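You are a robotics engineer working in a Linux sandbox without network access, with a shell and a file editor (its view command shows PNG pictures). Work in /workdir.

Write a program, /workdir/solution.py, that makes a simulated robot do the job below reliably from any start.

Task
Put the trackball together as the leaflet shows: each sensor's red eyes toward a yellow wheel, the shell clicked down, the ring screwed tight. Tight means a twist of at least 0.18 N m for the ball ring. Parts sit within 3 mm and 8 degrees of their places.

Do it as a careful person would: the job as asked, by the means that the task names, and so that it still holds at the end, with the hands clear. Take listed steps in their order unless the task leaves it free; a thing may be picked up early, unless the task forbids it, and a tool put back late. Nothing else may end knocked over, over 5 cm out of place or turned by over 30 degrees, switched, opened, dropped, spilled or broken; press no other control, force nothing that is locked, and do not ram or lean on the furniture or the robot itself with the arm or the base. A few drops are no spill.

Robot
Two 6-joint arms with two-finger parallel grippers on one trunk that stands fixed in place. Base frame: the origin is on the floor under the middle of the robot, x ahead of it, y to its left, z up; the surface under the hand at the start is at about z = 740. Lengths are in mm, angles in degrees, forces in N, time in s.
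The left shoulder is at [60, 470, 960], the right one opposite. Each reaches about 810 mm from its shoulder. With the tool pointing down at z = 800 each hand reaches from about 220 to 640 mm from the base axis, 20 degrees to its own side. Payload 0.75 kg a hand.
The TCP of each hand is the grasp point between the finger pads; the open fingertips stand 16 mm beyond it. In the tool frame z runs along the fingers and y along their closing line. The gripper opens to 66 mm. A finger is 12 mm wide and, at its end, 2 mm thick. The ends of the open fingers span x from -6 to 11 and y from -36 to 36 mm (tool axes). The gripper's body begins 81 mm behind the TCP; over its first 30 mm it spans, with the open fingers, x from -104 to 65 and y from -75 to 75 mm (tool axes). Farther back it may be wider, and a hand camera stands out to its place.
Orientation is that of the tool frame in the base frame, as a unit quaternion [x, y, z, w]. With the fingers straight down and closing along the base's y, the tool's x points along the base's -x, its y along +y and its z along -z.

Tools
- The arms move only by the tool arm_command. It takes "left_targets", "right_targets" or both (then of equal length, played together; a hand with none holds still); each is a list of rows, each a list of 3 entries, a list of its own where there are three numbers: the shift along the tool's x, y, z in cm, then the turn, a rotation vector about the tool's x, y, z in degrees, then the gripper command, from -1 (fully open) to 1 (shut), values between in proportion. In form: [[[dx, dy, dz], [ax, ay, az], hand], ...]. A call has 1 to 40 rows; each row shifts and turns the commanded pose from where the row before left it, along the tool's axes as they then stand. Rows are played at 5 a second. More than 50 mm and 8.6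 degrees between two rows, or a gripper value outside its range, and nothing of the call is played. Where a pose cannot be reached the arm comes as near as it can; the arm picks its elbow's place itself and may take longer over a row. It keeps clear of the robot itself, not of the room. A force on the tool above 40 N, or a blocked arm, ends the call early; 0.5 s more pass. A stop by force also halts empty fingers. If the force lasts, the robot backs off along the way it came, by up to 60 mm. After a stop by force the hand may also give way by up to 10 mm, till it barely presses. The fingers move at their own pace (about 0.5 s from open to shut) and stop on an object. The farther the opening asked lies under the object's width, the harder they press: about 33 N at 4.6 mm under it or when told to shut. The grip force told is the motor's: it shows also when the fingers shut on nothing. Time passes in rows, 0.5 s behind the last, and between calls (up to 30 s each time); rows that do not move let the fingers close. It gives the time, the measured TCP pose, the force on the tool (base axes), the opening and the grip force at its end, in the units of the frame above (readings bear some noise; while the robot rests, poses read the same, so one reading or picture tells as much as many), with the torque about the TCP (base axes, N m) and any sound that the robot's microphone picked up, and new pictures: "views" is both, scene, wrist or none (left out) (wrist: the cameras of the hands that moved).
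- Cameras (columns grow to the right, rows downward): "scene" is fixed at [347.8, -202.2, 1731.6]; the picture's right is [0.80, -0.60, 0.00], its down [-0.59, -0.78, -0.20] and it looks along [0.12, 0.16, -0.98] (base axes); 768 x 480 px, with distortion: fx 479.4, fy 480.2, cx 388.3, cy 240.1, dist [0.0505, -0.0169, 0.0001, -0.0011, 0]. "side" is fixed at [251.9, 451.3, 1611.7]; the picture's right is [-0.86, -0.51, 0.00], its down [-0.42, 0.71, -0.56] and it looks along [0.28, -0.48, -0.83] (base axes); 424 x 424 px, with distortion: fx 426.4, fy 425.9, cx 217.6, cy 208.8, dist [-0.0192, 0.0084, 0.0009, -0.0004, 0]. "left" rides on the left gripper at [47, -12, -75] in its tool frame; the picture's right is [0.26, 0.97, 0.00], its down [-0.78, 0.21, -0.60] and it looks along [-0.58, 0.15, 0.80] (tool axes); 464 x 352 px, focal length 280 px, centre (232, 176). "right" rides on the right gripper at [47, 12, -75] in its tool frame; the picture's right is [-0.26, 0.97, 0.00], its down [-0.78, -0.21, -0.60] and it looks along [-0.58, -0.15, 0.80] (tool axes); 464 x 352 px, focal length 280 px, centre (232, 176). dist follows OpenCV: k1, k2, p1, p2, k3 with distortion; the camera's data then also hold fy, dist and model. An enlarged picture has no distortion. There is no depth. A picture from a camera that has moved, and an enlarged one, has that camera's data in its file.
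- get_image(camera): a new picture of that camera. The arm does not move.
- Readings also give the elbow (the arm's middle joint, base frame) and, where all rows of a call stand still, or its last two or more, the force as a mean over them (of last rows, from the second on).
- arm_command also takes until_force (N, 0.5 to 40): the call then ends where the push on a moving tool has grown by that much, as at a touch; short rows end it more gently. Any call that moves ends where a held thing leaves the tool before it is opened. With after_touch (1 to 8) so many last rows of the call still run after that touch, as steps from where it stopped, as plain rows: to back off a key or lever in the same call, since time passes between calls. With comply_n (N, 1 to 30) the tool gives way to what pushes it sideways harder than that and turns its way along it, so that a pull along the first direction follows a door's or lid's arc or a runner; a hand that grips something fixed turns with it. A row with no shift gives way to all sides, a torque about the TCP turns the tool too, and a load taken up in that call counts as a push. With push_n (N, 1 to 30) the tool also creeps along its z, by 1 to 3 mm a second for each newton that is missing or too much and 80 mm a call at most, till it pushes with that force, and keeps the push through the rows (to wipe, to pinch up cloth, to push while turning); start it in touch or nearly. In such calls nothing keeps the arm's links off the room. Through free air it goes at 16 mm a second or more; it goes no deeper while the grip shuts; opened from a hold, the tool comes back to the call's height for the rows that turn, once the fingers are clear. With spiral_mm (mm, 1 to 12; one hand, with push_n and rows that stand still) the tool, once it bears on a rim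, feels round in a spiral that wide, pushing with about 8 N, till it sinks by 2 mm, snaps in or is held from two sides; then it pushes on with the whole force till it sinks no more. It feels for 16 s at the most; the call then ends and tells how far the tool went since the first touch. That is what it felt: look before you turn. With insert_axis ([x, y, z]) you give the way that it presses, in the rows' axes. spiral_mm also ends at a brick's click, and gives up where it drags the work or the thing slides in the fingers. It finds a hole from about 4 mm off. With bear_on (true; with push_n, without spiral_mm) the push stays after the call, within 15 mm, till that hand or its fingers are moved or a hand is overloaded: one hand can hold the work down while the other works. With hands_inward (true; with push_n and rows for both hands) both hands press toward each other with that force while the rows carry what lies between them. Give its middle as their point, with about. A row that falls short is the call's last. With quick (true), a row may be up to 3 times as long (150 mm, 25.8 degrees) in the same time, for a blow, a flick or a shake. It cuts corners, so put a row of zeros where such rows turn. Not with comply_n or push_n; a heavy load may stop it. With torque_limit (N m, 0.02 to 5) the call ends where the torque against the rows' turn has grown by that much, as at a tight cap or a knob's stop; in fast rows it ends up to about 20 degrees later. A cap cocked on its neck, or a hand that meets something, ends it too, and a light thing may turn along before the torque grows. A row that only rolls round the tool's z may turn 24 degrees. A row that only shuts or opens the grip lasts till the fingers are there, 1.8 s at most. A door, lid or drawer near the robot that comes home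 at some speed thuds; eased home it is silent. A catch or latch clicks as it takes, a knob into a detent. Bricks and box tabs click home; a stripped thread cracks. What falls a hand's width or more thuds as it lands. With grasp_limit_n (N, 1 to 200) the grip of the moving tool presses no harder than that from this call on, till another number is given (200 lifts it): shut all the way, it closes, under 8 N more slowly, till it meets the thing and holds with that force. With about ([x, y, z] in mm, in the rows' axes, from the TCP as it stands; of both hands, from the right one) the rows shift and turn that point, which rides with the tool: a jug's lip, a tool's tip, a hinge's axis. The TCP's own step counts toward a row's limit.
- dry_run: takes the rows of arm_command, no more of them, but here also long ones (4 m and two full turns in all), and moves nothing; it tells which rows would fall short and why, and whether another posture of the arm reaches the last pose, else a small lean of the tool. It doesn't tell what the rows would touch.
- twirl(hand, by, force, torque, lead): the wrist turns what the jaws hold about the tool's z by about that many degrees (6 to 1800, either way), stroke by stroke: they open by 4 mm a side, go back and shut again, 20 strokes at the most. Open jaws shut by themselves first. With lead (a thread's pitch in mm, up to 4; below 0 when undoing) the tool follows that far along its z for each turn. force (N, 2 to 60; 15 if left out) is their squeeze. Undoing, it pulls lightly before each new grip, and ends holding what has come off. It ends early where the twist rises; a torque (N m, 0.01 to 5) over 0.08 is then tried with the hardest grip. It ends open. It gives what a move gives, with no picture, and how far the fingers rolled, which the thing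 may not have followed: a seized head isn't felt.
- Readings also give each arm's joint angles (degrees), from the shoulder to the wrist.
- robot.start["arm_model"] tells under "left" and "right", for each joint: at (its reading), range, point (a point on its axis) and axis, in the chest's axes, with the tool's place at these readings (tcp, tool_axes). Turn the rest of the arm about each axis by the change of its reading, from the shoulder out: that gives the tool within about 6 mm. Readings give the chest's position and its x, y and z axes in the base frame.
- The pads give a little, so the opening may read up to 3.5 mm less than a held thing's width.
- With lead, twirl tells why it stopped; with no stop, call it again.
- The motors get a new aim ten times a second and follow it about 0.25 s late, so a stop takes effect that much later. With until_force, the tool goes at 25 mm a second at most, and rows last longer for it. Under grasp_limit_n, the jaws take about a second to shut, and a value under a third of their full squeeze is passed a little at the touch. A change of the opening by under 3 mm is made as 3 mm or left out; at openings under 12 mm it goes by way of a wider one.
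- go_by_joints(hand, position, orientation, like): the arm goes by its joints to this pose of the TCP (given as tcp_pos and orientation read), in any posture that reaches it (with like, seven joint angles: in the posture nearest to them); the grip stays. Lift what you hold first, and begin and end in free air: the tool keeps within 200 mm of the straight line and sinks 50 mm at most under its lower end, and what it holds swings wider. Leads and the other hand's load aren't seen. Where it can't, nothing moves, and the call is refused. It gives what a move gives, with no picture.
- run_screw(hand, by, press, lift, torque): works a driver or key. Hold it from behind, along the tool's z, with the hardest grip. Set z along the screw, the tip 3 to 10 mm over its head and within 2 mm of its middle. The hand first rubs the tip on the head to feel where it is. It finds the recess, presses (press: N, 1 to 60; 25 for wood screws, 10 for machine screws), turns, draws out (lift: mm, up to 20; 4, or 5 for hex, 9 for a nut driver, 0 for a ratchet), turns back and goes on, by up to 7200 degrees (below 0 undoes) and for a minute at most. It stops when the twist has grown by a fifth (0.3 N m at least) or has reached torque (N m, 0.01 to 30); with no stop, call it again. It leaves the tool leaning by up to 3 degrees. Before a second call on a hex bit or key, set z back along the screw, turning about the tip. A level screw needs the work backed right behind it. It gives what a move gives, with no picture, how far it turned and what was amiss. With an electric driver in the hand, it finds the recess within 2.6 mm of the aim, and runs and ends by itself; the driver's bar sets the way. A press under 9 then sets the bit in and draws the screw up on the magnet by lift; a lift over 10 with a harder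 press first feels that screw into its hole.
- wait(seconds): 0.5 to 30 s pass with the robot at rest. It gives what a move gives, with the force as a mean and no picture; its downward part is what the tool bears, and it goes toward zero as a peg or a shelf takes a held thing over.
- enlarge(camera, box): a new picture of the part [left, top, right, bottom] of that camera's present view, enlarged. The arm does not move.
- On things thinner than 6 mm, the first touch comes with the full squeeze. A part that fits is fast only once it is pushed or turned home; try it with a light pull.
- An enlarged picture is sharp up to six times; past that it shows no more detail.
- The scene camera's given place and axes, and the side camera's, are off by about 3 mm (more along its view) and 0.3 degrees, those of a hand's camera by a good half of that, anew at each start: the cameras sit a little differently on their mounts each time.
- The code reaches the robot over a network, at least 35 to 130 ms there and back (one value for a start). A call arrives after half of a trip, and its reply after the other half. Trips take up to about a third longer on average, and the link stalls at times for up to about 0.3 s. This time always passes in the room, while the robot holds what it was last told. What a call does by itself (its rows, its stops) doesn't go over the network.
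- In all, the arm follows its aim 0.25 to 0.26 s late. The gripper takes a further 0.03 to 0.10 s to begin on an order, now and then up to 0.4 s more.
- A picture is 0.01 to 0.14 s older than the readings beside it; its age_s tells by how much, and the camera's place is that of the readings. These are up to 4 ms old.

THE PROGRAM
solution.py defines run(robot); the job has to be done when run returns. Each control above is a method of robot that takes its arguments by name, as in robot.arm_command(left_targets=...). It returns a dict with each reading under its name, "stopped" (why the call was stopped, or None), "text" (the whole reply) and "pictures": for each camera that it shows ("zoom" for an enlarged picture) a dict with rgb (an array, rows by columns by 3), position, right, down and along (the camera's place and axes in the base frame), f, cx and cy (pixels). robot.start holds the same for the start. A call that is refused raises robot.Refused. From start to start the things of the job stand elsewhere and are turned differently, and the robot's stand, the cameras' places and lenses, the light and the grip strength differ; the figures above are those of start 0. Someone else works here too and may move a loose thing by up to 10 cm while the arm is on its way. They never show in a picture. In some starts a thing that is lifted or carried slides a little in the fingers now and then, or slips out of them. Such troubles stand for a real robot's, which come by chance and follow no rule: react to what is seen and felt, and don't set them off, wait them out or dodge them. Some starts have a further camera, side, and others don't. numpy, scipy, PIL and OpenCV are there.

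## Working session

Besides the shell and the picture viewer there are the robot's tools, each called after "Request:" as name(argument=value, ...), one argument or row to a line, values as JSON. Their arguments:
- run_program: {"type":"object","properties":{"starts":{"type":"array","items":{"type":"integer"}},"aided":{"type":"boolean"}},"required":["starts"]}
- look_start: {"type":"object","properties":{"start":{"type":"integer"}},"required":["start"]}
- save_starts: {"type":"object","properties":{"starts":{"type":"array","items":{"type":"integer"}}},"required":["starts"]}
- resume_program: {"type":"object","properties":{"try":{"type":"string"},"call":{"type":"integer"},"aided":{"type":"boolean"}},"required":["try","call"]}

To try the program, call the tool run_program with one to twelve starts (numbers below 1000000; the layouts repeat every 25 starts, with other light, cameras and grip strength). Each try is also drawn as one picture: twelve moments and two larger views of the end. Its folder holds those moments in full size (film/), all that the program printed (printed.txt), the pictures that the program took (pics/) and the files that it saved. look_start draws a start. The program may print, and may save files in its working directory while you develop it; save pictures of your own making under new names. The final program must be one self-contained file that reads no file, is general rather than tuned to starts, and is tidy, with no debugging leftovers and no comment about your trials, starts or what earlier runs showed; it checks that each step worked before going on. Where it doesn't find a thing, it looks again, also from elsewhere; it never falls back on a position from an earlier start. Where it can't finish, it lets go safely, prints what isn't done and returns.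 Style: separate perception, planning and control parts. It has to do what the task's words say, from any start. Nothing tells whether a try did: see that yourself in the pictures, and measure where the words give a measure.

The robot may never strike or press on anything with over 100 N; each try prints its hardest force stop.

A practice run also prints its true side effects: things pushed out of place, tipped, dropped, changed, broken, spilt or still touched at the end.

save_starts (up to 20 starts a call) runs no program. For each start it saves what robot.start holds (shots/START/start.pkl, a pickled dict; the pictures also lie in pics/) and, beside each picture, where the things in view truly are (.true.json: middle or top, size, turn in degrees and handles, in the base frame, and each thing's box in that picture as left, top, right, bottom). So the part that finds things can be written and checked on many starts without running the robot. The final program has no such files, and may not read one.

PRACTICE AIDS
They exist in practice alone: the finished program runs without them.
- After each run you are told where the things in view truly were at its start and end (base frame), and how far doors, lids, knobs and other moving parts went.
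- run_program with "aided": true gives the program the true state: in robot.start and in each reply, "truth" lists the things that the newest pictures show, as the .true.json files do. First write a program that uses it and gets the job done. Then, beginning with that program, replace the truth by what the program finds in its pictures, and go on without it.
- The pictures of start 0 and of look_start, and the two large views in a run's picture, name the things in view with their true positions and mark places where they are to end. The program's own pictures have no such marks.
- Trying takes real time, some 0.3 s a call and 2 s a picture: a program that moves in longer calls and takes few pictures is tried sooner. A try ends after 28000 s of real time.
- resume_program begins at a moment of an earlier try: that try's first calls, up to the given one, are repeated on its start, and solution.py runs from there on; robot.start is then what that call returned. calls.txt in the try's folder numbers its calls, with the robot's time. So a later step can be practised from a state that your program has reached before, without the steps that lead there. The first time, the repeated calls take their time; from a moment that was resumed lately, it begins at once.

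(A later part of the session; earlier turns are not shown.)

```bash
cd /workdir && cat src/70_job.py
```

```text
# ----------------------------------------------------------------------------- control: the job

MOST_STEPS, MOST_SETBACKS = 120, 25
TRIAL_OFFSETS = [(0, 0), (0, 0), (0.9, 0), (-0.9, 0), (0, 0.9), (0, -0.9)]
OUTLOOKS = [(400, 120), (400, 320), (250, 220)]
STROKE = 160.0
TWIST = 0.28
MOST_SETBACKS = 4  #dev


def attempt(step, *arguments):
    """Run a step; returns whether it went without a setback."""
    try:
        step(*arguments)
    except Setback as setback:
        print(f"Setback: {setback}.")
        log(f"Setback: {setback}.")  #dev
        return False
    return True


class Job:
    """Does whatever the state of the bench calls for next, and looks afresh after every setback."""

    def __init__(self, robot):
        self.robot, self.bench = robot, Bench()
        self.arms = [Arm(robot, "left"), Arm(robot, "right")]
        self.working = self.arms[0]
        self.bound_for = None
        self.failed_grips = []

    def run(self):
        setbacks, sure = 0, False
        for _ in range(MOST_STEPS):
            sure = (sure or attempt(self.regroup)) and attempt(self.advance)
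            setbacks += not sure
            if self.bench.tight or setbacks >= MOST_SETBACKS:
                break

    def advance(self):
        bench = self.bench
        seat = bench.empty[0] if bench.empty else None
        loaded = next((arm for arm in self.arms if arm.load), None)
        covering_shells = [shell for shell in bench.loose(SHELL) if bench.covers_base(shell)]
        if loaded and (self.bound_for is None or self.bound_for is not seat):
            self.put_by(loaded)
        elif covering_shells:
            self.fetch(covering_shells, None)
        elif not bench.shell.filled and np.linalg.norm((bench.neck - WORK_SPOT)[:2]) > 45:
            self.drag_base()
        elif loaded:
            self.seat_load(loaded, seat)
        elif seat is None:
            self.tighten()
        elif seat.doubtful:
            self.check_seat(seat)
        elif seat is bench.shell and not bench.inspected:
            self.inspect()
        elif bench.loose(seat.shape):
            self.fetch(bench.loose(seat.shape), seat)
        else:
            self.search_base(seat)

    # --- getting clear and looking

    def regroup(self):
        """Get both arms out of the way and see where everything is."""
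        for arm in self.arms:
            if not arm.calibrated and not arm.load and arm.hand[2, 3] > TRANSIT:
                arm.calibrated = calibrate_mount(arm)
            self.withdraw(arm)
            arm.doubt_errors()
        if self.bound_for is self.bench.shell:
            self.bound_for = None
        self.survey()

    def withdraw(self, arm):
        if arm.load and not arm.handling.holds(arm.opening):
            arm.load = None
        if not arm.load and arm.asked == 0:
            arm.let_go(min(arm.opening + 10, FULL_OPENING))
        arm.go_home()

    def engage(self, arm):
        """Make room for this arm to work."""
        if arm is not self.working:
            self.working.park()
            self.working = arm

    @property
    def held(self):
        return [arm.load for arm in self.arms if arm.load]

    def survey(self):
        """Find the things with the fixed cameras, and the base with the hands' if these don't show it."""
        bench, sightings = self.bench, []
        for camera, most_trust in (("scene", np.inf), ("side", 0.85)):
            wanted = bench.lacking(sightings, self.held) if sightings else KINDS
            if wanted and camera in self.robot.start["pictures"]:
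                views = table_views(self.robot, camera, View(self.robot.start["pictures"][camera]))
                found = things_on(Map(views))
                sightings += [(min(trust, most_trust), thing) for trust, thing in found if thing.shape in wanted]
                log('survey', camera, ' '.join('%s(%.0f %.0f %.0f;%.0f)%.1f' % (name_of(t.shape)[:8], *t.place, heading(t.frame[:3, 0]), c) for c, t in sightings))  #dev
        bench.renew(sightings, self.held)
        if bench.base is None:
            self.search_table(BASE)

    def search_table(self, shape):
        """Seek a thing from several places high over the table with the hands' cameras."""
        for arm in [arm for arm in self.arms if not arm.load]:
            self.engage(arm)
            for x, y in OUTLOOKS:
                arm.asked = FULL_OPENING
                arm.travel(pose((x, arm.sign * y, TABLE + 250), DOWN))
                whole = View(self.robot.start["pictures"][arm.side], arm.hand @ arm.mount)
                chart = Map(table_views(self.robot, arm.side, whole), own_fingers(arm))
                sightings = [(trust, thing) for trust, thing in things_on(chart) if thing.shape is shape]
                log('survey', arm.side, ' '.join('%s(%.0f %.0f %.0f;%.0f)%.1f' % (name_of(t.shape)[:8], *t.place, heading(t.frame[:3, 0]), c) for c, t in sightings))  #dev
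                if any(trust >= 1 for trust, _ in sightings):
                    self.bench.renew(sightings, self.held)
                    return
        self.bench.missed = []
        raise Setback(f"no {KINDS[shape].name} is to be seen")

    def in_sight(self, arm, *without):
        """All that may hide something from the hand's camera."""
        return own_fingers(arm) + ([arm.carried.body] if arm.load else []) + self.bench.bodies(*without)

    def see_base(self, arm):
        """Find the base, or the shell on it, with the hand's camera, and learn the arm's errors by it."""
        bench, seen = self.bench, None
        shape, offset = (SHELL, SHELL_SEAT) if bench.shell.filled else (BASE, np.eye(4))
        mark, others = Thing(shape, bench.base.frame @ offset), self.in_sight(arm, bench.base, bench.shell)
        if arm.oriented:
            seen = locate(view_of(arm, mark, 6), shape, rough_guesses(mark), others, 12)
        if seen is None:
            guesses = [level(mark.frame) @ lie for lie in turned(either_way(4, 8, 12, 16))]
            seen = locate(view_of(arm, mark, 25), shape, guesses, others, 30, swing=not arm.oriented)
        if seen is None:
            raise Setback("the base is not where it was")
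        known = level(seen if arm.oriented else mark.frame)
        known[2, 3] = TABLE + offset[2, 3]
        doubt = (99, 99, 0.6, 0.25, 0.25, 99) if arm.oriented else (4, 4, 0.6, 0.25, 0.25, 0.6)
        bench.base.frame, arm.oriented = arm.learn_errors(seen, known, doubt) @ inv(offset), True
        log('   base', fmt(bench.base.frame), arm.zero_error)  #dev

    def see_holder(self, arm, part):
        """Learn the arm's errors by the holder that the part lies on or near, if any."""
        for holder in [thing for shape in HOLDERS for thing in self.bench.loose(shape)]:
            if holder.shape.clearance(apply(inv(holder.frame), [part.place]))[0] < 40:
                view, others = view_of(arm, holder, 10), self.in_sight(arm, holder)
                seen = locate(view, holder.shape, [holder.frame], others, 16, swing=True, least_count=200)
                if seen is not None:
                    known = flat(*holder.place[:2], TABLE, heading(holder.frame[:3, 0]))
                    holder.frame = arm.learn_errors(seen, known, (2, 2, 0.8, 0.4, 0.4, 1.0))

    def see_part(self, arm, part, first):
        if first and part.shape is not SHELL:
            self.see_holder(arm, part)
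        guesses, radius = (rough_guesses(part), 18) if first else ([part.frame], 6)
        seen = locate(view_of(arm, part, radius + 4), part.shape, guesses, self.in_sight(arm, part), radius)
        if seen is None or self.bench.is_fitted(part.shape, seen):
            self.bench.missed.append(part)
            raise Setback(f"the {KINDS[part.shape].name} is not where it was")
        part.frame = self.rested(arm, part.shape, seen)

    def rested(self, arm, shape, seen):
        """Mend a pose that lies too low by the arm's errors and by the distance, which bare steel shows poorly."""
        if self.bench.sunk(shape, seen) > 1.0:
            known = shifted(seen, Z * self.bench.sunk(shape, seen))
            seen = arm.learn_errors(seen, known, (99, 99, 4.0 if shape is IDLER else 1.5, 99, 99, 99))
            sight = (seen - arm.hand @ arm.mount)[:3, 3]
            log('   rested', self.bench.sunk(shape, seen), fmt(known))  #dev
            seen = shifted(seen, sight * self.bench.sunk(shape, seen) / sight[2])
        return seen

    def see_load(self, arm):
        """Find how the load sits in the fingers; if it isn't seen, it is taken to sit as before."""
        shape, others = arm.load.shape, own_fingers(arm) + self.bench.bodies()
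        searches = [((0,), 5), (either_way(10, 20, 30), 12)]
        if shape is SENSOR:
            searches = [(range(-30, 31, 2), 5), (range(-60, 61, 3), 12)]
        for swivels, radius in searches:
            guesses = [arm.hand @ swivel(-6 * Z, Y * degrees) @ arm.load.frame for degrees in sorted(swivels, key=abs)]
            seen = locate(view_of(arm, arm.carried, radius + 3), shape, guesses, others, radius)
            if seen is not None:
                arm.load.frame = inv(arm.hand) @ seen
                return

    def gave_way(self, arm):
        """Whether the load has slid or swivelled in the fingers since it was last seen."""
        before = arm.load.frame
        self.see_load(arm)
        distance, twist = gap(before, arm.load.frame)
        log('   gave way', distance, twist)  #dev
        return distance > 4.5 or twist > 15

    def see_seat(self, arm, seat):
        """Where the part that belongs in a seat is, if it is seen in or near it."""
        part, others = self.bench.part_in(seat), self.in_sight(arm, seat)
        view = view_of(arm, part, 10)
        seen = locate(view, seat.shape, [part.frame], others, 4, least_score=0.6)
        if seen is None or not self.bench.is_seated(seat, seen):
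            seen = locate(view, seat.shape, rough_guesses(part), others, 12)
        return seen

    def look_over_base(self, arm, hand=None):
        self.engage(arm)
        arm.asked = arm.asked if arm.load else FULL_OPENING
        arm.travel(pose(self.bench.neck + (-10, 0, 75), DOWN) if hand is None else hand)
        self.see_base(arm)

    def check_seat(self, seat):
        """Look at a seat from where its part shows best."""
        arm, part = self.working, self.bench.part_in(seat)
        glimpse = plan_glimpse(arm, part)
        self.look_over_base(arm, glimpse and shifted(part.frame @ glimpse.offset, 35 * Z))
        self.bench.account_for(seat, self.see_seat(arm, seat))

    def search_base(self, seat):
        """Seek a part that is nowhere on the table in its seat, then anywhere on the base, then on the table again."""
        bench, arm = self.bench, self.working
        self.check_seat(seat)
        for spin in (0, 70, -70):
            if seat.filled or bench.loose(seat.shape):
                return
            self.look_over_base(arm, pose(bench.neck + 90 * Z, turn(Z * spin) @ DOWN))
            seen = find_on(view_of(arm, bench.base, 15), seat.shape, bench.base, self.in_sight(arm))
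            if seen is not None:
                bench.account_for(seat, seen)
                return
        self.search_table(seat.shape)

    def inspect(self):
        """Check, before the shell hides them, that all inner parts are still in their seats."""
        bench, arm = self.bench, self.working
        self.look_over_base(arm)
        for seat in bench.inner:
            seen = self.see_seat(arm, seat)
            seat.filled = seen is not None and bench.is_seated(seat, seen)
            seat.doubtful = not seat.filled
        bench.inspected = True

    # --- taking and putting

    def take(self, pick, look, replan):
        """Approach a thing, looking at it on the way, and close the fingers on it; returns the grip that was used."""
        arm, thing = pick.arm, pick.thing
        self.engage(arm)
        hand, arm.asked = thing.frame @ pick.offset, pick.opening
        arm.travel(above(hand, max(40, TABLE + 60 - hand[2, 3])))
        look(True)
        now = arm.hand
        pick = replan(lambda hand: self.dislike(hand) + 0.15 * gap(now, hand)[1])
        if pick is None:
            self.failed_grips.append(hand)
            raise Setback(f"there is no room to take the {KINDS[thing.shape].name}")
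        log('pick', name_of(thing.shape), arm.side, fmt(thing.frame), 'cost %.0f' % pick.cost, 'w', pick.handling.width, pick.opening, 'prog', pick.progress, 'tilt %.0f' % angle((thing.frame @ pick.offset)[:3, 2], -Z))  #dev
        arm.asked = pick.opening
        arm.travel(above(thing.frame @ pick.offset, pick.handling.clear + 8))
        look(False)
        hand = thing.frame @ pick.offset
        if arm.enclose(hand, pick.handling.clear, 1.0 if thing.shape is SENSOR else 3.5):
            log('   at', rel(hand, arm.hand))  #dev
            arm.grip(0)
        log('   width', arm.opening)  #dev
        if arm.asked > 0 or not pick.handling.holds(arm.opening):
            self.failed_grips.append(hand)
            raise Setback(f"the grip on the {KINDS[thing.shape].name} failed")
        return pick

    def dislike(self, hand):
        gaps = [gap(hand, failed) for failed in self.failed_grips]
        return sum(40.0 for distance, twist in gaps if distance < 12 and twist < 15)

    def drag_base(self):
        """Slide the base to where both arms reach all of it from straight above."""
        bench, lane = self.bench, plan_lane(self.bench)
        free_arms = [arm for arm in self.arms if not arm.load]
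        if in_the_way(bench, lane) and len(free_arms) == 2:
            self.fetch(in_the_way(bench, lane), None)
            return
        pick = cheapest(plan_drag(arm, bench, lane, self.dislike) for arm in free_arms)
        if pick is None:
            raise Setback("the base is out of reach")
        arm = pick.arm
        pick = self.take(pick, lambda first: self.see_base(arm), lambda dislike: plan_drag(arm, bench, lane, dislike))
        start = arm.hand
        arm.haul([shifted(start, shift) for shift in lane[:int(pick.progress * (len(lane) - 1)) + 1]], 5.0)
        bench.base.frame = shifted(bench.base.frame, (arm.hand - start)[:3, 3] * [1, 1, 0])
        arm.let_go(pick.opening)
        arm.back_off(35, 4.0)
        self.see_base(arm)

    def fetch(self, parts, seat):
        """Pick up the handiest of these parts, for a seat or (with no seat) to put it aside."""
        bench = self.bench
        pick = cheapest(plan_fetch(arm, part, bench, seat, self.dislike) for arm in self.arms for part in parts)
        pick = pick or cheapest(plan_glimpse(arm, part) for arm in self.arms for part in parts)
        if pick is None:
            raise Setback(f"the {KINDS[parts[0].shape].name} is out of reach")
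        arm, part = pick.arm, pick.thing
        if seat is bench.shell:
            self.sight_for_shell(arm, pick.grip)
        elif not arm.oriented and not bench.covers_base(part):
            self.look_over_base(arm)
        pick = self.take(pick, lambda first: self.see_part(arm, part, first),
                         lambda dislike: plan_fetch(arm, part, bench, seat, dislike))
        bench.things.remove(part)
        arm.load, arm.handling = Thing(part.shape, inv(pick.grip)), pick.handling
        self.bound_for = seat if pick.progress else None
        self.draw_out(arm)
        self.see_load(arm)

    def draw_out(self, arm):
        """Lift the load straight up. If it takes its holder along, the arm is weighed down, and both are set back."""
        start = arm.hand
        lifted = arm.reachable(shifted(start, 32 * Z))
        for tries in range(3):
            arm.follow(arm.line(arm.hand, lifted, 3.5))
            log('   lifted', (arm.hand - lifted)[:3, 3], arm.force)  #dev
            burden = lifted[2, 3] - arm.hand[2, 3] - arm.force[2]
            if burden < (10 if arm.load.shape is SENSOR else 17) + 0.5 * tries:
                return
            arm.follow(arm.line(arm.hand, shifted(start, 8 * Z), 3.5))
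            if arm.sink(start) < 3.0:
                break
        name, arm.load = KINDS[arm.load.shape].name, None
        raise Setback(f"the {name} does not come free")

    def sight_for_shell(self, arm, grip):
        """See the base from where the hand will put the shell on it; the shell will hide it then."""
        self.engage(arm)
        for height in (50, 20):
            arm.travel(shifted(self.bench.part_in(self.bench.shell).frame @ grip, Z * height))
            self.see_base(arm)

    def stance_at(self, arm, seat, keenness):
        bench = self.bench
        stance = plan_seating(arm, bench.part_in(seat), inv(arm.load.frame), bench.bodies(), keenness=keenness)
        if stance is None:
            self.bound_for = None
            raise Setback(f"the {KINDS[seat.shape].name} cannot be seated as it is held")
        return stance

    def see_bearer(self, arm, seat):
        if seat.holder:
            self.see_holder(arm, self.bench.part_in(seat))
        elif seat is not self.bench.shell:
            self.see_base(arm)

    def insert(self, arm, seat):
        """Lower the load into a seat, trying a little to each side if it is held up; returns the opening to let go."""
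        handling = HANDLINGS[seat.shape]
        self.engage(arm)
        arm.travel(shifted(self.stance_at(arm, seat, 0.02).hand, Z * 36))
        self.see_bearer(arm, seat)
        for offset in TRIAL_OFFSETS:
            arm.travel(shifted(self.stance_at(arm, seat, 0.3).hand, Z * (handling.entry + 5)))
            self.see_bearer(arm, seat)
            self.see_load(arm)
            stance = self.stance_at(arm, seat, 0.3)
            hand = shifted(stance.hand, self.bench.part_in(seat).frame[:3, :2] @ offset)
            log('   stance %.0f' % stance.cost, rel(self.bench.part_in(seat).frame, stance.hand @ arm.load.frame))  #dev
            arm.settle(shifted(hand, Z * handling.entry), 0.5)
            arm.sounds = ""
            arm.sink(shifted(hand, -Z * (0 if any(handling.drops) else 3)))
            log('   down', rel(self.bench.part_in(seat).frame, arm.carried.frame))  #dev
            if arm.hand[2, 3] - hand[2, 3] < 3.2 and not (seat.shape is SENSOR and self.gave_way(arm)):
                return stance.opening
        self.bench.inspected = False
        raise Setback(f"the {KINDS[seat.shape].name} does not go into its seat")

    def seat_load(self, arm, seat):
        bench = self.bench
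        log('seat', name_of(seat.shape), arm.side)  #dev
        bench.inspected = bench.inspected and seat not in bench.inner
        opening = self.insert(arm, seat)
        if seat is bench.shell:
            self.press_shell(arm)
        seat.doubtful = not seat.filled
        arm.let_go(opening)
        arm.back_off(25, 3.0)
        self.see_base(arm)
        if seat.doubtful:
            seen = self.see_seat(arm, seat)
            if seen is None:
                raise Setback(f"the {KINDS[seat.shape].name} is not seen in its seat")
            bench.account_for(seat, seen)

    def press_shell(self, arm):
        """Press harder and harder until the shell is heard to snap in."""
        hand = arm.hand
        try:
            for force in range(6, 23, 2):
                if "snap" not in arm.sounds:
                    arm.lean(hand, -force * Z, 2)
                    log('      press', force, rel(hand, arm.hand), arm.force)  #dev
        finally:
            if "snap" in arm.sounds:
                self.bench.shell.filled, arm.load = True, None
        if "snap" not in arm.sounds:
            self.bench.inspected = False
            arm.relax()
            raise Setback("the shell does not snap in")

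    def put_by(self, arm):
        """Put the load where it can be taken anew: a sensor into a free stand, anything else on the table."""
        stand = arm.load.shape is SENSOR and plan_stand(arm, self.bench)
        if not stand:
            self.lay_down(arm)
            return
        log('stand', fmt(self.bench.part_in(stand).frame))  #dev
        opening = self.insert(arm, stand)
        self.bench.things.append(self.bench.part_in(stand))
        arm.let_go(opening)
        arm.back_off(25, 3.0)

    def lay_down(self, arm):
        """Put the load on a free spot of the table."""
        self.engage(arm)
        stance = plan_laying_down(arm, self.bench)
        if stance is None:
            raise Setback("there is no room to put a part down")
        log('lay down', name_of(arm.load.shape), fmt(stance.hand))  #dev
        arm.travel(shifted(stance.hand, Z * 14))
        arm.sink(shifted(stance.hand, -Z * 12))
        laid = arm.carried
        self.bench.things.append(Thing(laid.shape, shifted(laid.frame, Z * self.bench.sunk(*laid.body))))
        arm.let_go(stance.opening)
        arm.back_off(25, 4.0)

    # --- screwing the ring

    def tighten(self):
        """Turn the ring, stroke by stroke, until the wrist feels the twist that is asked for with some to spare."""
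        bench = self.bench
        over_neck = pose(bench.neck + 42 * Z, DOWN)
        arm = min(self.arms, key=lambda arm: np.linalg.norm(arm.chain.wrist(over_neck)) - 60 * (arm is self.working))
        self.look_over_base(arm)
        height = self.ring_height(arm)
        for _ in range(5):
            arm.roll(-STROKE - 6 - arm.rolled, 24)
            idle = arm.idle_twist()
            grip = plan_screw_grip(arm, bench, height + 4)
            arm.settle(shifted(grip, 8 * Z), 0.8)
            if arm.sink(grip) < 3.0:
                arm.grip(0)
            log('stroke', _, 'idle %.2f' % idle, 'height %.1f' % height, 'width', arm.opening)  #dev
            if not HANDLINGS[RING].holds(arm.opening):
                raise Setback("the grip on the ring failed")
            tight = self.screw(arm, idle + TWIST)
            arm.let_go(FULL_OPENING)
            arm.glide(shifted(arm.hand, 22 * Z), 4.0)
            self.see_base(arm)
            height = self.ring_height(arm)
            if tight and height < RING_SEAT[2, 3] - RING_TRAVEL + 1.3:
                bench.tight = True
                return
        raise Setback("the ring does not get tight")

    def ring_height(self, arm):
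        """How high the ring sits on the neck."""
        bench, seen = self.bench, self.see_seat(arm, self.bench.ring)
        if seen is None or not bench.is_seated(bench.ring, seen):
            bench.ring.filled, bench.ring.doubtful = False, True
            raise Setback("the ring is not on the neck")
        return (inv(bench.base.frame) @ seen)[2, 3]

    def screw(self, arm, twist):
        """One stroke, in steps that get shorter as the twist rises; returns whether it was reached."""
        arm.lean(arm.hand, -4 * Z)
        step, arm.sounds = 1.5, ""
        while arm.rolled < STROKE - 10 and arm.twist < twist:
            step = np.clip((twist - arm.twist) / 0.02, 2, min(2 * step, 14))
            arm.roll(step, 7)
            log('      roll %.1f j6 %.1f twist %.2f' % (step, arm.rolled, arm.twist), arm.force)  #dev
            if "pop" in arm.sounds:
                arm.sounds = ""
                self.press_shell(arm)
                return False
        return arm.twist >= twist

    # --- the end

    def leave(self):
        """Put down whatever is held and get both hands clear."""
        for arm in sorted(self.arms, key=lambda arm: arm is not self.working):
            attempt(self.withdraw, arm)
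            for put in (self.put_by, self.lay_down):
                if arm.load:
                    attempt(put, arm)
            attempt(arm.park)

    def report(self):
        undone = [f"the {KINDS[seat.shape].name} is not fitted" for seat in self.bench.empty]
        undone += [] if self.bench.tight else ["the ring is not tight"]
        print("Not done: " + "; ".join(undone) + "." if undone else "The trackball is assembled.")


def run(robot):
    job = Job(robot)
    try:
        job.run()
    finally:
        job.leave()
        job.report()
```

```bash
cd /workdir && grep -n "fit_shapes\|matches(" src/*.py && cat ih.py && cat src/20_shapes.py
```

```text
src/30_edges.py:160:def fit_shapes(seen, frame, others, reaches, slack, most=450):
src/30_edges.py:202:def matches(view, shape, guesses, others, radius, slack, swing=False):
src/30_edges.py:221:    fits = [fit_shapes([(view, shape)], start, others, REACHES, slack)
src/30_edges.py:261:def board_matches(view, guesses, others, radius):
src/30_edges.py:266:    fits = [fit_shapes([(view, SENSOR)], start, others, REACHES[1:], slack) for _, start in peaks[:3]]
src/30_edges.py:270:    fits += [fit_shapes([(view, SENSOR)], start, others, (4, 3), (3, 3, 3, 3, 0.7, 3)) for start in starts]
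src/35_detect.py:132:                frame = matches(chart.view_of(frame[:3, 3]), shape, [frame], others, 9, LEVEL_SLACK)[0].frame
src/36_handcam.py:31:    guesses = [matches(view, shape, [np.eye(4)], (), 5.0, slack)[0].frame for view, shape in seen]
src/36_handcam.py:32:    best = max((fit_shapes(seen, guess, (), (6, 4, 3), slack, 700) for guess in guesses), key=lambda fit: fit.score)
src/36_handcam.py:70:        fits, least_score = board_matches(view, guesses, others, radius), max(least_score, 0.56)
src/36_handcam.py:73:        fits = matches(view, shape, guesses, others, radius, slack, swing)
src/36_handcam.py:87:    rough = matches(view, shape, guesses, [], 80, (10, 10, 10, 15, 15, 15))
from vs import *
import re
def dataset():
    out=[]
    for d in sorted(glob.glob('/workdir/runs/0[45]*_start*')):
        if int(d.split('/')[-1][:3])<46 or not os.path.exists(d+'/log.txt'): continue
        L=open(d+'/log.txt').read().splitlines()
        for i,l in enumerate(L):
            m=re.search(r'see#(\d+) sensor r5 ',l)
            if m: out.append((d,int(m.group(1)),'gave way' in ''.join(L[i+1:i+2]), 'lifted' in L[i-1]))
    return out
if __name__=='__main__':
    D=dataset(); print(len(D)); rows=[]
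    for d,n,seated,first in D:
        v,sh,g,o,fit,r,sw=load_see(d,n)
        hand=o[0][1]; H=inv(hand)@fit
        s=np.sign(H[1,1])
        eye=apply(inv(fit),v.frame[:3,3])
        a=np.degrees(np.arctan2(eye[0],eye[2]-12))
        mid=apply(H,(0,0,5))
        rows.append((a,mid[1],np.degrees(H[1,0]),np.degrees(H[1,2]),seated,first))
    R=np.array(rows,float); pickle.dump((D,R),open('ih.pkl','wb'))
    for lo,hi in ((-90,-40),(-40,-20),(-20,-10),(-10,-3),(-3,3),(3,10),(10,20),(20,40),(40,90)):
        m=(R[:,0]>=lo)&(R[:,0]<hi)
        if m.any(): print(lo,hi,m.sum(),'mean',R[m,1:4].mean(0),'sd',R[m,1:4].std(0),'max',np.abs(R[m,1:4]).max(0))
# ----------------------------------------------------------------------------- the shapes of the things

INK, BLACK, RUBBER, GREY, STEEL = (25, 25, 27), (32, 32, 34), (55, 56, 60), (85, 88, 94), (150, 150, 150)
WHITE, CREAM, BUTTON, YELLOW, TAN = (222, 220, 210), (225, 215, 185), (130, 130, 132), (220, 165, 40), (200, 170, 110)
GREEN, RED, BLUE, SKY, SLATE = (35, 115, 60), (190, 45, 42), (45, 75, 135), (120, 170, 205), (75, 110, 145)

TABLE = 740.0
PLATE = 10.0
TIP = pose((2.3, 0.0, 18.0))
SIDES = (-1, 1)


def finger(side, opening):
    inner = opening / 2
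    wedge = [(x, side * (inner + y), z) for x, z in ((4.83, 0.0), (-4.83, -0.6)) for y in (-0.05, 1.85)]
    wedge += [(x, side * (inner + y), -80) for x, y in ((21.0, 7.6), (-34.3, 8.2), (20.6, 37.5), (-34.3, 37.5))]
    knuckle = prism(1, (side * (inner + 7), side * (inner + 28)), circle(11.5, 12) + (13.75, -66.6), INK, None)
    return [Solid(wedge, INK), knuckle]


def fingers(opening):
    return Shape(finger(-1, opening) + finger(1, opening))


def cradles(spans, end, floor, axis, colour):
    """Two forks and two end walls for an axle along x."""
    seat, top, solids = axis - 3.1, axis + 3.5, []
    for span in spans:
        solids.append(block(span, (-6.35, 6.35), (floor, seat), colour))
        for s in SIDES:
            prong = [(s * 3.26, seat), (s * 6.35, seat), (s * 6.35, top), (s * 4.53, top), (s * 3.26, top - 2)]
            solids.append(prism(0, span, prong, colour))
    for s in SIDES:
        wall = [(s * (end + x), z) for x, z in ((0, floor), (2.1, floor), (2.1, top), (1.16, top), (0, top - 2.1))]
        solids.append(prism(1, (-6.35, 6.35), wall, colour))
    return solids


def encoder_cradles(floor, axis, colour):
    return cradles([(-16.1, -10.95), (20.95, 26.55)], 26.5, floor, axis, colour)


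def idler_cradles(floor, axis, colour):
    return cradles([(-18.05, -12.45), (12.45, 18.05)], 18.0, floor, axis, colour)


def slot(inner, outer, zs, bevel, colour):
    """A pocket for a board that stands across x; inner and outer are half sizes."""
    solids = []
    for s, axis in itertools.product(SIDES, (0, 1)):
        a, b, reach = s * inner[axis], s * outer[axis], outer[1 - axis]
        outline = [(a, zs[0]), (b, zs[0]), (b, zs[1]), (a + s * bevel, zs[1]), (a, zs[1] - bevel)]
        solids.append(prism(1 - axis, (-reach, reach), outline, colour))
    return solids


def placed(solids, frame):
    return [solid.moved(frame) for solid in solids]


# Places in the base's frame: its origin is on the table, the circuit board with the switches lies toward -y.
NECK = 12.5
ENCODER_SEATS = [flat(-13.1, 34.55, 20, 0), flat(21.93, -0.48, 20, 90)]
IDLER_SEAT = flat(-15.6, -2.98, 20, -45)
SENSOR_SEATS = [seat @ pose((-32.62, 0, 0)) for seat in ENCODER_SEATS]
SHELL_SEAT = pose((0, 0, 8))
BALL_SEAT = pose((0, NECK, 31))
RING_SEAT = pose((0, NECK, 38))
RING_TRAVEL = 3.0

# Places in the roller holder's frame.
SENSOR_STANDS = [pose((50.5, y, 22)) for y in (31.8, -42.5)]


def base_solids():
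    layers = ((2.6, 0), (0, 2.6), (0, 6.75), (1.2, 7.95))
    plate = [(*corner, z) for inset, z in layers for corner in spots(SIDES, SIDES) * (55 - inset, 67.4 - inset)]
    solids = [Solid(plate, GREY, "outline")]
    for s in SIDES:
        solids.append(prism(1, (-63.1, 63.1), [(s * 49.55, 7.95), (s * 51.85, 7.95), (s * 49.55, 13.75)], GREY))
        solids.append(prism(0, (-50.8, 50.8), [(s * 62.08, 7.95), (s * 64.15, 7.95), (s * 62.08, 13.75)], GREY))
        solids.append(block((s * 18.5, s * 31.45), (-53.35, -47.5), (9.6, 15.85), BLACK))
        solids.append(block((s * 23.4, s * 26.55), (-51.5, -49.35), (15.85, 17.2), RED))
    solids.append(block((-42, 42), (-58.4, -42.45), (7.95, 9.6), GREEN))
    solids.append(block((-9, 9), (-53.6, -47.25), (9.6, 12.6), BLACK))
    for seat in ENCODER_SEATS:
        solids += placed(encoder_cradles(-12.05, 0, WHITE), seat)
    for seat in SENSOR_SEATS:
        solids += placed(slot((0.85, 12.15), (3.82, 15.12), (-12.05, -4.07), 1.11, BLACK), seat)
    return solids + placed(idler_cradles(-12.05, 0, WHITE), IDLER_SEAT)


def shell_solids():
    neck = tube(19.7, 22.8, (24.4, 32.2), CREAM) + tube(21, 31, (25, 27.1), CREAM, 12, None)
    solids = placed(neck, pose((0, NECK, 0)))
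    for s in SIDES:
        solids.append(block((s * 5.35, s * 45), (-60.35, -39), (27.1, 30.05), BUTTON))
        solids.append(block((s * 21, s * 55), (-67.5, 67.5), (25, 27.1), CREAM))
        solids.append(block((-21, 21), (NECK + s * 21, s * 67.5), (25, 27.1), CREAM))
        solids.append(block((s * 52.5, s * 55), (-67.5, 67.5), (0, 25), CREAM))
        solids.append(block((-52.5, 52.5), (s * 65, s * 67.5), (0, 25), CREAM))
    return solids


def holder_solids(half_width):
    xs = (-half_width, half_width)
    return [block(xs, (-85, 85), (0, PLATE), SKY), block(xs, (81, 85), (PLATE, 28), SKY)]


def roller_holder_solids():
    solids = holder_solids(85) + placed(idler_cradles(10, 23, SLATE), pose((-38.6, -54.6, 0)))
    for y in (44.7, -2.4):
        solids += placed(encoder_cradles(10, 23, SLATE), pose((-38.6, y, 0)))
    for stand in SENSOR_STANDS:
        solids += placed(slot((0.85, 12.15), (4.1, 15.6), (-12, -4.9), 0.95, SLATE), stand)
    return solids


def rod(span, radius, bevel, colour):
    rings = [(span[0], radius - bevel), (span[0] + bevel, radius), (span[1] - bevel, radius), (span[1], radius - bevel)]
    return Solid([(x, *point) for x, size in rings for point in circle(size, 32)], colour, "outline")


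def sphere(radius, colour):
    latitudes = np.radians(np.arange(-84, 85, 12))
    return Solid([(*point, radius * np.sin(a)) for a in latitudes for point in circle(radius * np.cos(a), 30)], colour)


def sensor_solids():
    """The board with its solder pads on both faces, and the block with the two eyes, which look along x."""
    def dot(x, height, middle, radius, colour):
        return Solid([(x, *point) for point in circle(radius, 8) + middle] + [(x + height, *middle)], colour)

    pads = [(-6.18, 7.51), (-4.44, 5.74), (4.1, 7.27), (-1.57, 2.6), (8.66, 2.55), (-8.62, -1.45), (-9.25, -4.55),
            (4.28, -3.32), (-0.53, -6.08), (-2.88, -7.5), (1.75, -7.43), (5.97, -8.74), (9.5, -5.15)]
    solids = [block((-0.8, 0.8), (-12, 12), (-12, 12), GREEN), block((0.8, 4.6), (-5.9, 5.9), (5.05, 11.3), BLACK)]
    solids += [dot(4.6, 0.4, (s * 3.0, 7.8), 2.05, RED) for s in SIDES]
    return solids + [dot(s * 0.8, s * 0.02, pad, 0.59, TAN) for s in SIDES for pad in pads]


BASE = Shape(base_solids(), 0.7)
ENCODER = Shape([rod((-26, 26), 3.04, 0.8, STEEL), rod((-9.4, 19), 6, 0.75, RUBBER),
                 prism(0, (-22.52, -19.86), circle(10.02, 40), YELLOW)], 0.4)
IDLER = Shape([rod((-17.5, 17.5), 3, 0.8, STEEL), rod((-11.1, 11.1), 6.07, 0.8, STEEL)], 0.4)
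SENSOR, BARE_SENSOR = Shape(sensor_solids(), 0.4), Shape(sensor_solids()[:2])
SHELL = Shape(shell_solids(), 0.8)
BALL = Shape([sphere(19.05, RED)], 1.0)
RING = Shape(tube(17.33, 26, (6, 10), BLUE, 48) + tube(23, 26.6, (0, 8.3), BLUE, 24, None), 0.5)
ROLLER_HOLDER = Shape(roller_holder_solids(), 1.0)
SHELL_HOLDER = Shape(holder_solids(110) + placed(tube(10.5, 14.5, (10, 16), SKY, 16), pose((72, 35, 0))), 1.5)
LEAFLET = Shape([prism(0, (-210, 210), [(0, 0), (0, 4), (186, 265), (193, 265), (193, 0)], WHITE)], 4.0)
DECK = Shape([block((-200, 170), (-650, 650), (0, 815), INK, None)])


class Thing:
    def __init__(self, shape, frame):
        self.shape, self.frame = shape, frame

    @property
    def body(self):
        return self.shape, self.frame

    @property
    def place(self):
        return self.frame[:3, 3]
```

```bash
cd /workdir && cat src/50_grips.py src/38_bench.py
```

```text
# ----------------------------------------------------------------------------- planning: grips

class Handling:
    """How a kind of thing is gripped and seated. Grips and turns are lists of (cost, pose in the thing's frame).

    Turns leave the thing as good as it was; twists are turns that it makes by itself as the fingers close.
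    The fingertips are clear of it at clear mm over their grip. It is let go at one of the drops, in mm over its
    seat, after being lined up entry mm higher.
    """

    def __init__(self, width, openings, grips, turns=None, twists=None, clear=12.0, entry=10.5, drops=(0.0,)):
        self.width, self.openings, self.grips = width, openings, sorted(grips, key=cost_of)
        self.turns = turns or [(0.0, np.eye(4))]
        self.twists = twists or self.turns
        self.clear, self.entry, self.drops = clear, entry, drops

    def holds(self, opening):
        return self.width - 4.0 < opening < self.width + 1.2


def cost_of(option):
    return option[0]


def either_way(*sizes):
    return [0] + [side * size for size in sizes for side in SIDES]


def grips_at(point, depth, spins, pitches, cost=0.0, frame=np.eye(4)):
    """Grips from above with the fingertips so deep beyond a point, pitched about their closing line."""
    return [(cost + 0.7 * abs(pitch), frame @ pose(point, turn(Z * spin) @ turn(Y * pitch) @ DOWN) @ pose(Z * depth))
            for spin in spins for pitch in pitches]


def roller_grips(middle, shifts):
    costs = {(shift, depth): abs(shift) + 7 * (4 - depth) for shift in shifts for depth in (4.0, 2.5)}
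    return [grip for (shift, depth), cost in costs.items()
            for grip in grips_at((middle + shift, 0, 0), depth, (0, 180), either_way(12, 24), cost)]


def endwise(length):
    grips = [grip for y in either_way(2.5) for grip in grips_at((0, y, 0), 2.5, (90, 270), (0,), 2 * abs(y))]
    return Handling(length, (length + 13, length + 8), grips, rolls(either_way(12, 24, 36)))


def rolls(angles, spins=(0,), cost=0.6):
    return [(cost * abs(roll), pose(rotation=turn(Z * spin) @ turn(X * roll))) for roll in angles for spin in spins]


def leans(foot, rolls, pitches):
    """Leans about the foot of a board, out of which its slot rights it."""
    return [(6 * abs(roll) + 4 * abs(pitch), swivel(foot, (roll, pitch, 0))) for roll in rolls for pitch in pitches]


def free(frames):
    return [(0.0, frame) for frame in frames]


def handles(width, places, spins, depths):
    """Parts of the base, each given by a seat and a place along it, by which the base can be dragged."""
    pitches = either_way(10, 18, 24, 30, 36)
    grips = [grip for (seat, x), depth in itertools.product(places, depths)
             for grip in grips_at((x, 0, -depth), 0.0, spins, pitches, 3 * (depths[0] - depth), seat)]
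    return Handling(width, (width + 13, width + 9), grips)


HANDLINGS = {
    ENCODER: Handling(12.0, (24, 20, 17), roller_grips(4.75, either_way(5)), rolls(either_way(10, 20, 30, 40))),
    IDLER: Handling(12.0, (24, 20, 17), roller_grips(0, (0,)), rolls(either_way(10, 20, 30, 40), (0, 180))),
    SENSOR: Handling(24.0, (36, 32), grips_at((0, 0, 5), 4.0, (0, 180), either_way(8, 16, 24, 32)),
                     leans(-12 * Z, either_way(3), either_way(4, 8)), rolls(either_way(5, 10), cost=3.0),
                     clear=13.0, entry=11.5),
    SHELL: Handling(45.4, (58, 54), grips_at((0, NECK, 27.2), 0.0, range(0, 360, 30), (0,))
                    + grips_at((0, NECK, 27.9), 0.0, range(0, 360, 30), either_way(8, 15)[1:]), clear=8.0, entry=8.0),
    BALL: Handling(38.1, (54, 47), grips_at((0, 0, 0), 4.0, (0,), (0,)),
                   free(turned(range(0, 360, 30), either_way(12, 24, 36))),
                   clear=14.0, entry=8.5, drops=(14.5, 17.5, 20.5)),
    RING: Handling(53.2, (66, 61), grips_at((0, 0, 3), 0.0, (0,), either_way(12, 24)), free(turned(range(0, 360, 20))),
                   clear=10.0, entry=6.0),
}
FORKS = [(IDLER_SEAT, -16.3), (IDLER_SEAT, 16.3)] + [(seat, 24.8) for seat in ENCODER_SEATS]
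HANDLES = [handles(12.7, FORKS, (0, 180), (6, 3)),
           handles(7.65, FORKS, (90, 270), (6, 3)),
           handles(40.2, [(IDLER_SEAT, 0.0)], (90, 270), (6, 3)),
           handles(30.2, [(seat, -0.5) for seat in SENSOR_SEATS], (0, 180), (8.5,))]
BY_THE_WHEEL = Handling(20.0, (32, 27), grips_at((-21.2, 0, 0), 4.0, (0, 180), either_way(12, 24)),
                        rolls(either_way(10, 20, 30)), clear=16.0)
MAKESHIFTS = {ENCODER: [endwise(52.0), BY_THE_WHEEL], IDLER: [endwise(35.0)]}
RESTS_ON_THE_TABLE = (ENCODER, IDLER, SHELL, RING)
DETOUR = 70.0

Stance = collections.namedtuple("Stance", "cost hand opening")
Pick = collections.namedtuple("Pick", "cost arm thing handling grip offset opening progress")


def above(hand, height):
    """The hand drawn back upward in the plane of its fingers."""
    return shifted(hand, unit(Z - hand[2, 1] * hand[:3, 1]) * height)


def best_stance(arm, options, handling, bodies, limit=np.inf):
    """The cheapest of the (cost, hand) options that is in reach and leaves room for the fingers, or None."""
    best = None
    strained = [(cost + 0.3 * angle(hand[:3, 2], -Z) + arm.chain.stretch(hand), hand) for cost, hand in options]
    for cost, hand in sorted(strained, key=cost_of):
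        if cost >= limit:
            break
        cost += arm.chain.strain(hand, above(hand, 35))
        if cost >= limit or room(above(hand, 1.5), handling.width, bodies)[0] < -0.5:
            continue
        for rank, opening in enumerate(handling.openings):
            tips, body = np.min([room(above(hand, height), opening, bodies) for height in (1.5, 10)], 0)
            total = cost + 6 * rank + 4 * max(0, 3.5 - tips) ** 2 + max(0, 20 - body)
            if tips > -0.8 and body > 5 and total < limit:
                best, limit = Stance(total, hand, opening), total
    return best


def plan_seating(arm, goal, grip, bodies, limit=np.inf, keenness=0.0):
    """How to stand the hand to let go of a part, held in this grip, at its goal; keenness is the cost of turning it."""
    handling, now = HANDLINGS[goal.shape], arm.hand
    hands = [(2 * cost + 15 * rank, shifted(goal.frame, Z * drop) @ spin @ grip)
             for cost, spin in handling.turns for rank, drop in enumerate(handling.drops)]
    options = [(cost + keenness * gap(now, hand)[1], hand) for cost, hand in hands]
    return best_stance(arm, options, handling, bodies, limit)


def plan_pick(arm, thing, handling, bodies, onward, dislike):
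    """The cheapest way to take a thing, or None.

    onward(grip, limit) gives the cost of going on with a grip and how far, from 0 to 1, that gets the thing;
    dislike(hand) gives a further cost of the hand's pose.
    """
    best, limit = None, np.inf
    for cost, grip in handling.grips:
        hands = [(extra, thing.frame @ twist @ grip) for extra, twist in handling.twists]
        options = [(extra + dislike(hand), hand) for extra, hand in hands]
        stance = best_stance(arm, options, handling, bodies, limit - cost)
        if stance is not None:
            further, progress = onward(grip, limit - cost - stance.cost)
            if cost + stance.cost + further < limit:
                limit = cost + stance.cost + further
                best = Pick(limit, arm, thing, handling, grip, inv(thing.frame) @ stance.hand, stance.opening, progress)
    return best


def plan_fetch(arm, part, bench, seat, dislike):
    """How to take a part for a seat, if need be by way of a free spot on the table; with no seat, only to put it by."""
    bodies = bench.bodies(part)
    detour = DETOUR if part.shape in RESTS_ON_THE_TABLE else np.inf

    def onward(grip, limit):
        stance = seat and plan_seating(arm, bench.part_in(seat), grip, bodies, min(limit, detour))
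        return (stance.cost, 1) if stance else (detour, 0)

    picks = [plan_pick(arm, part, HANDLINGS[part.shape], bodies, onward, dislike)]
    if not (picks[0] and picks[0].cost < detour):
        picks += [plan_pick(arm, part, makeshift, bodies, lambda grip, limit: (detour + 10, 0), dislike)
                  for makeshift in MAKESHIFTS.get(part.shape, ())]
    return cheapest(picks)


def plan_stand(arm, bench):
    """The free stand, as near to the robot as may be, into which the arm best puts the sensor that it holds."""
    options = []
    for stand in bench.free_stands():
        goal = bench.part_in(stand)
        stance = plan_seating(arm, goal, inv(arm.load.frame), bench.bodies())
        options += [(stance.cost + goal.place[0], stand)] if stance else []
    return min(options, key=cost_of)[1] if options else None


def plan_glimpse(arm, thing):
    """A grip that heeds no other thing, from over which the thing can be looked at."""
    return plan_pick(arm, thing, HANDLINGS[thing.shape], [], lambda grip, limit: (0.0, 0), lambda hand: 0.0)


def cheapest(plans):
    return min(filter(None, plans), key=cost_of, default=None)


def plan_screw_grip(arm, bench, height):
    """The hand, turned as it is now, with its last joint's axis on the neck's and the fingertips at that height."""
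    axes = inv(bench.base.frame)[:3, :3] @ arm.hand[:3, :3]
    return bench.base.frame @ pose((0, NECK, height), turn_between(axes[:, 2], -Z) @ axes) @ pose(X * TIP[0, 3])
# ----------------------------------------------------------------------------- perception: what is known of the bench

class Seat:
    """A part's place in the base or, if one is given, in a holder."""

    def __init__(self, shape, frame, holder=None):
        self.shape, self.frame, self.holder = shape, frame, holder
        self.filled = self.doubtful = False

    def holds(self, frame):
        """Whether a part with this pose in the base's frame sits in the seat."""
        miss = inv(self.frame) @ frame
        lean = angle(miss[:3, 2], Z)
        if self.shape is RING:
            return np.linalg.norm(miss[:2, 3]) < 1.6 and -RING_TRAVEL - 1.5 < miss[2, 3] < 1.3 and lean < 4
        way_round = np.sign(miss[0, 0]) if self.shape is IDLER else 1
        askew = 0.0 if self.shape is BALL else angle(miss[:3, 0] * way_round, X)
        return np.linalg.norm(miss[:3, 3]) < 2.7 and askew < 6 and (self.shape is not SENSOR or lean < 6)


class Bench:
    """The base with its seats in the leaflet's order, the other things, and those that a close look has missed."""

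    def __init__(self):
        self.base, self.things, self.missed = None, [], []
        self.inspected = self.tight = False
        self.inner = [Seat(ENCODER, frame) for frame in ENCODER_SEATS] + [Seat(IDLER, IDLER_SEAT)]
        self.inner += [Seat(SENSOR, frame) for frame in SENSOR_SEATS]
        self.shell, self.ball, self.ring = Seat(SHELL, SHELL_SEAT), Seat(BALL, BALL_SEAT), Seat(RING, RING_SEAT)
        self.seats = self.inner + [self.shell, self.ball, self.ring]

    @property
    def empty(self):
        return [seat for seat in self.seats if not seat.filled]

    @property
    def neck(self):
        return apply(self.base.frame, (0, NECK, 0))

    def part_in(self, seat):
        return Thing(seat.shape, (seat.holder or self.base).frame @ seat.frame)

    def free_stands(self):
        """The places in the roller holder where a sensor could stand, either way round."""
        stands = [Seat(SENSOR, frame @ spin, holder)
                  for holder in self.loose(ROLLER_HOLDER) for frame in SENSOR_STANDS for spin in turned((0, 180))]
        return [stand for stand in stands if not any(is_same(self.part_in(stand), thing) for thing in self.things)]

    def loose(self, shape):
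        return [thing for thing in self.things if thing.shape is shape]

    def bodies(self, *without):
        """All that stands on the table, less the given things and the parts in the given seats."""
        things = [thing for thing in (*self.things, self.base) if thing not in without]
        return [thing.body for thing in things + [self.part_in(s) for s in self.seats if s.filled and s not in without]]

    def is_seated(self, seat, frame):
        return seat.holds(inv(self.base.frame) @ frame)

    def is_fitted(self, shape, frame):
        """Whether a part that is seen at this pose is one of those in their seats."""
        return any(seat.filled and seat.shape is shape and gap(self.part_in(seat).frame, frame)[0] < 8
                   for seat in self.seats)

    def account_for(self, seat, frame):
        """Note a part that is seen at this pose (None: not at all) as being in the seat, or else as loose."""
        seat.filled, seat.doubtful = frame is not None and self.is_seated(seat, frame), False
        if frame is not None and not seat.filled:
            self.things.append(Thing(seat.shape, frame))

    def sunk(self, shape, frame):
        """How far a part with this pose would reach into the table or a holder's plate."""
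        corners = apply(frame, shape.corners)
        floor = np.minimum(support(self.things, corners, 3.0), support(self.things, [frame[:3, 3]], 3.0))
        return max(0.0, (floor - corners[:, 2]).max())

    def covers_base(self, thing):
        return self.base is not None and np.linalg.norm((thing.place - self.base.place)[:2]) < 70

    @property
    def mark(self):
        """The shape by which the base is known from above."""
        return SHELL if self.shell.filled else BASE

    def spare(self, shape, held):
        """How many things of a kind should be in sight on the table."""
        used = [seat.shape for seat in self.seats if seat.filled] + [thing.shape for thing in held]
        used += [BASE] * self.shell.filled
        return 1 if shape is self.mark else KINDS[shape].count - used.count(shape)

    def lacking(self, sightings, held):
        """The kinds of parts of which too few have been seen for sure."""
        sure = [thing.shape for trust, thing in sightings if trust >= 1]
        sure += [BASE for trust, thing in sightings if trust >= 1 and thing.shape is SHELL and self.covers_base(thing)]
        return {shape for shape in KINDS if shape not in FIXTURES and sure.count(shape) < self.spare(shape, held)}

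    def renew(self, sightings, held):
        """Take over the sure sightings, and as many of the others and of the things known before as are lacking."""
        known = self.things + ([self.part_in(self.shell) if self.shell.filled else self.base] if self.base else [])
        rated = [(trust * 0.3 ** sum(is_same(thing, missed) for missed in self.missed), thing)
                 for trust, thing in sightings + [(0.9, thing) for thing in known]]
        found = []
        for trust, thing in sorted(rated, key=lambda sighting: -sighting[0]):
            alike = [other for other in found if other.shape is thing.shape]
            most = KINDS[thing.shape].count if trust >= 1 else self.spare(thing.shape, held)
            if trust >= LEAST_TRUST and len(alike) < most and not any(is_same(thing, other) for other in alike):
                found.append(thing)
        mark = next((thing for thing in found if thing.shape is self.mark), None)
        if mark is not None:
            self.base = Thing(BASE, flat(*mark.place[:2], TABLE, heading(mark.frame[:3, 0])))
        self.things = [thing for thing in found if thing is not mark]
```

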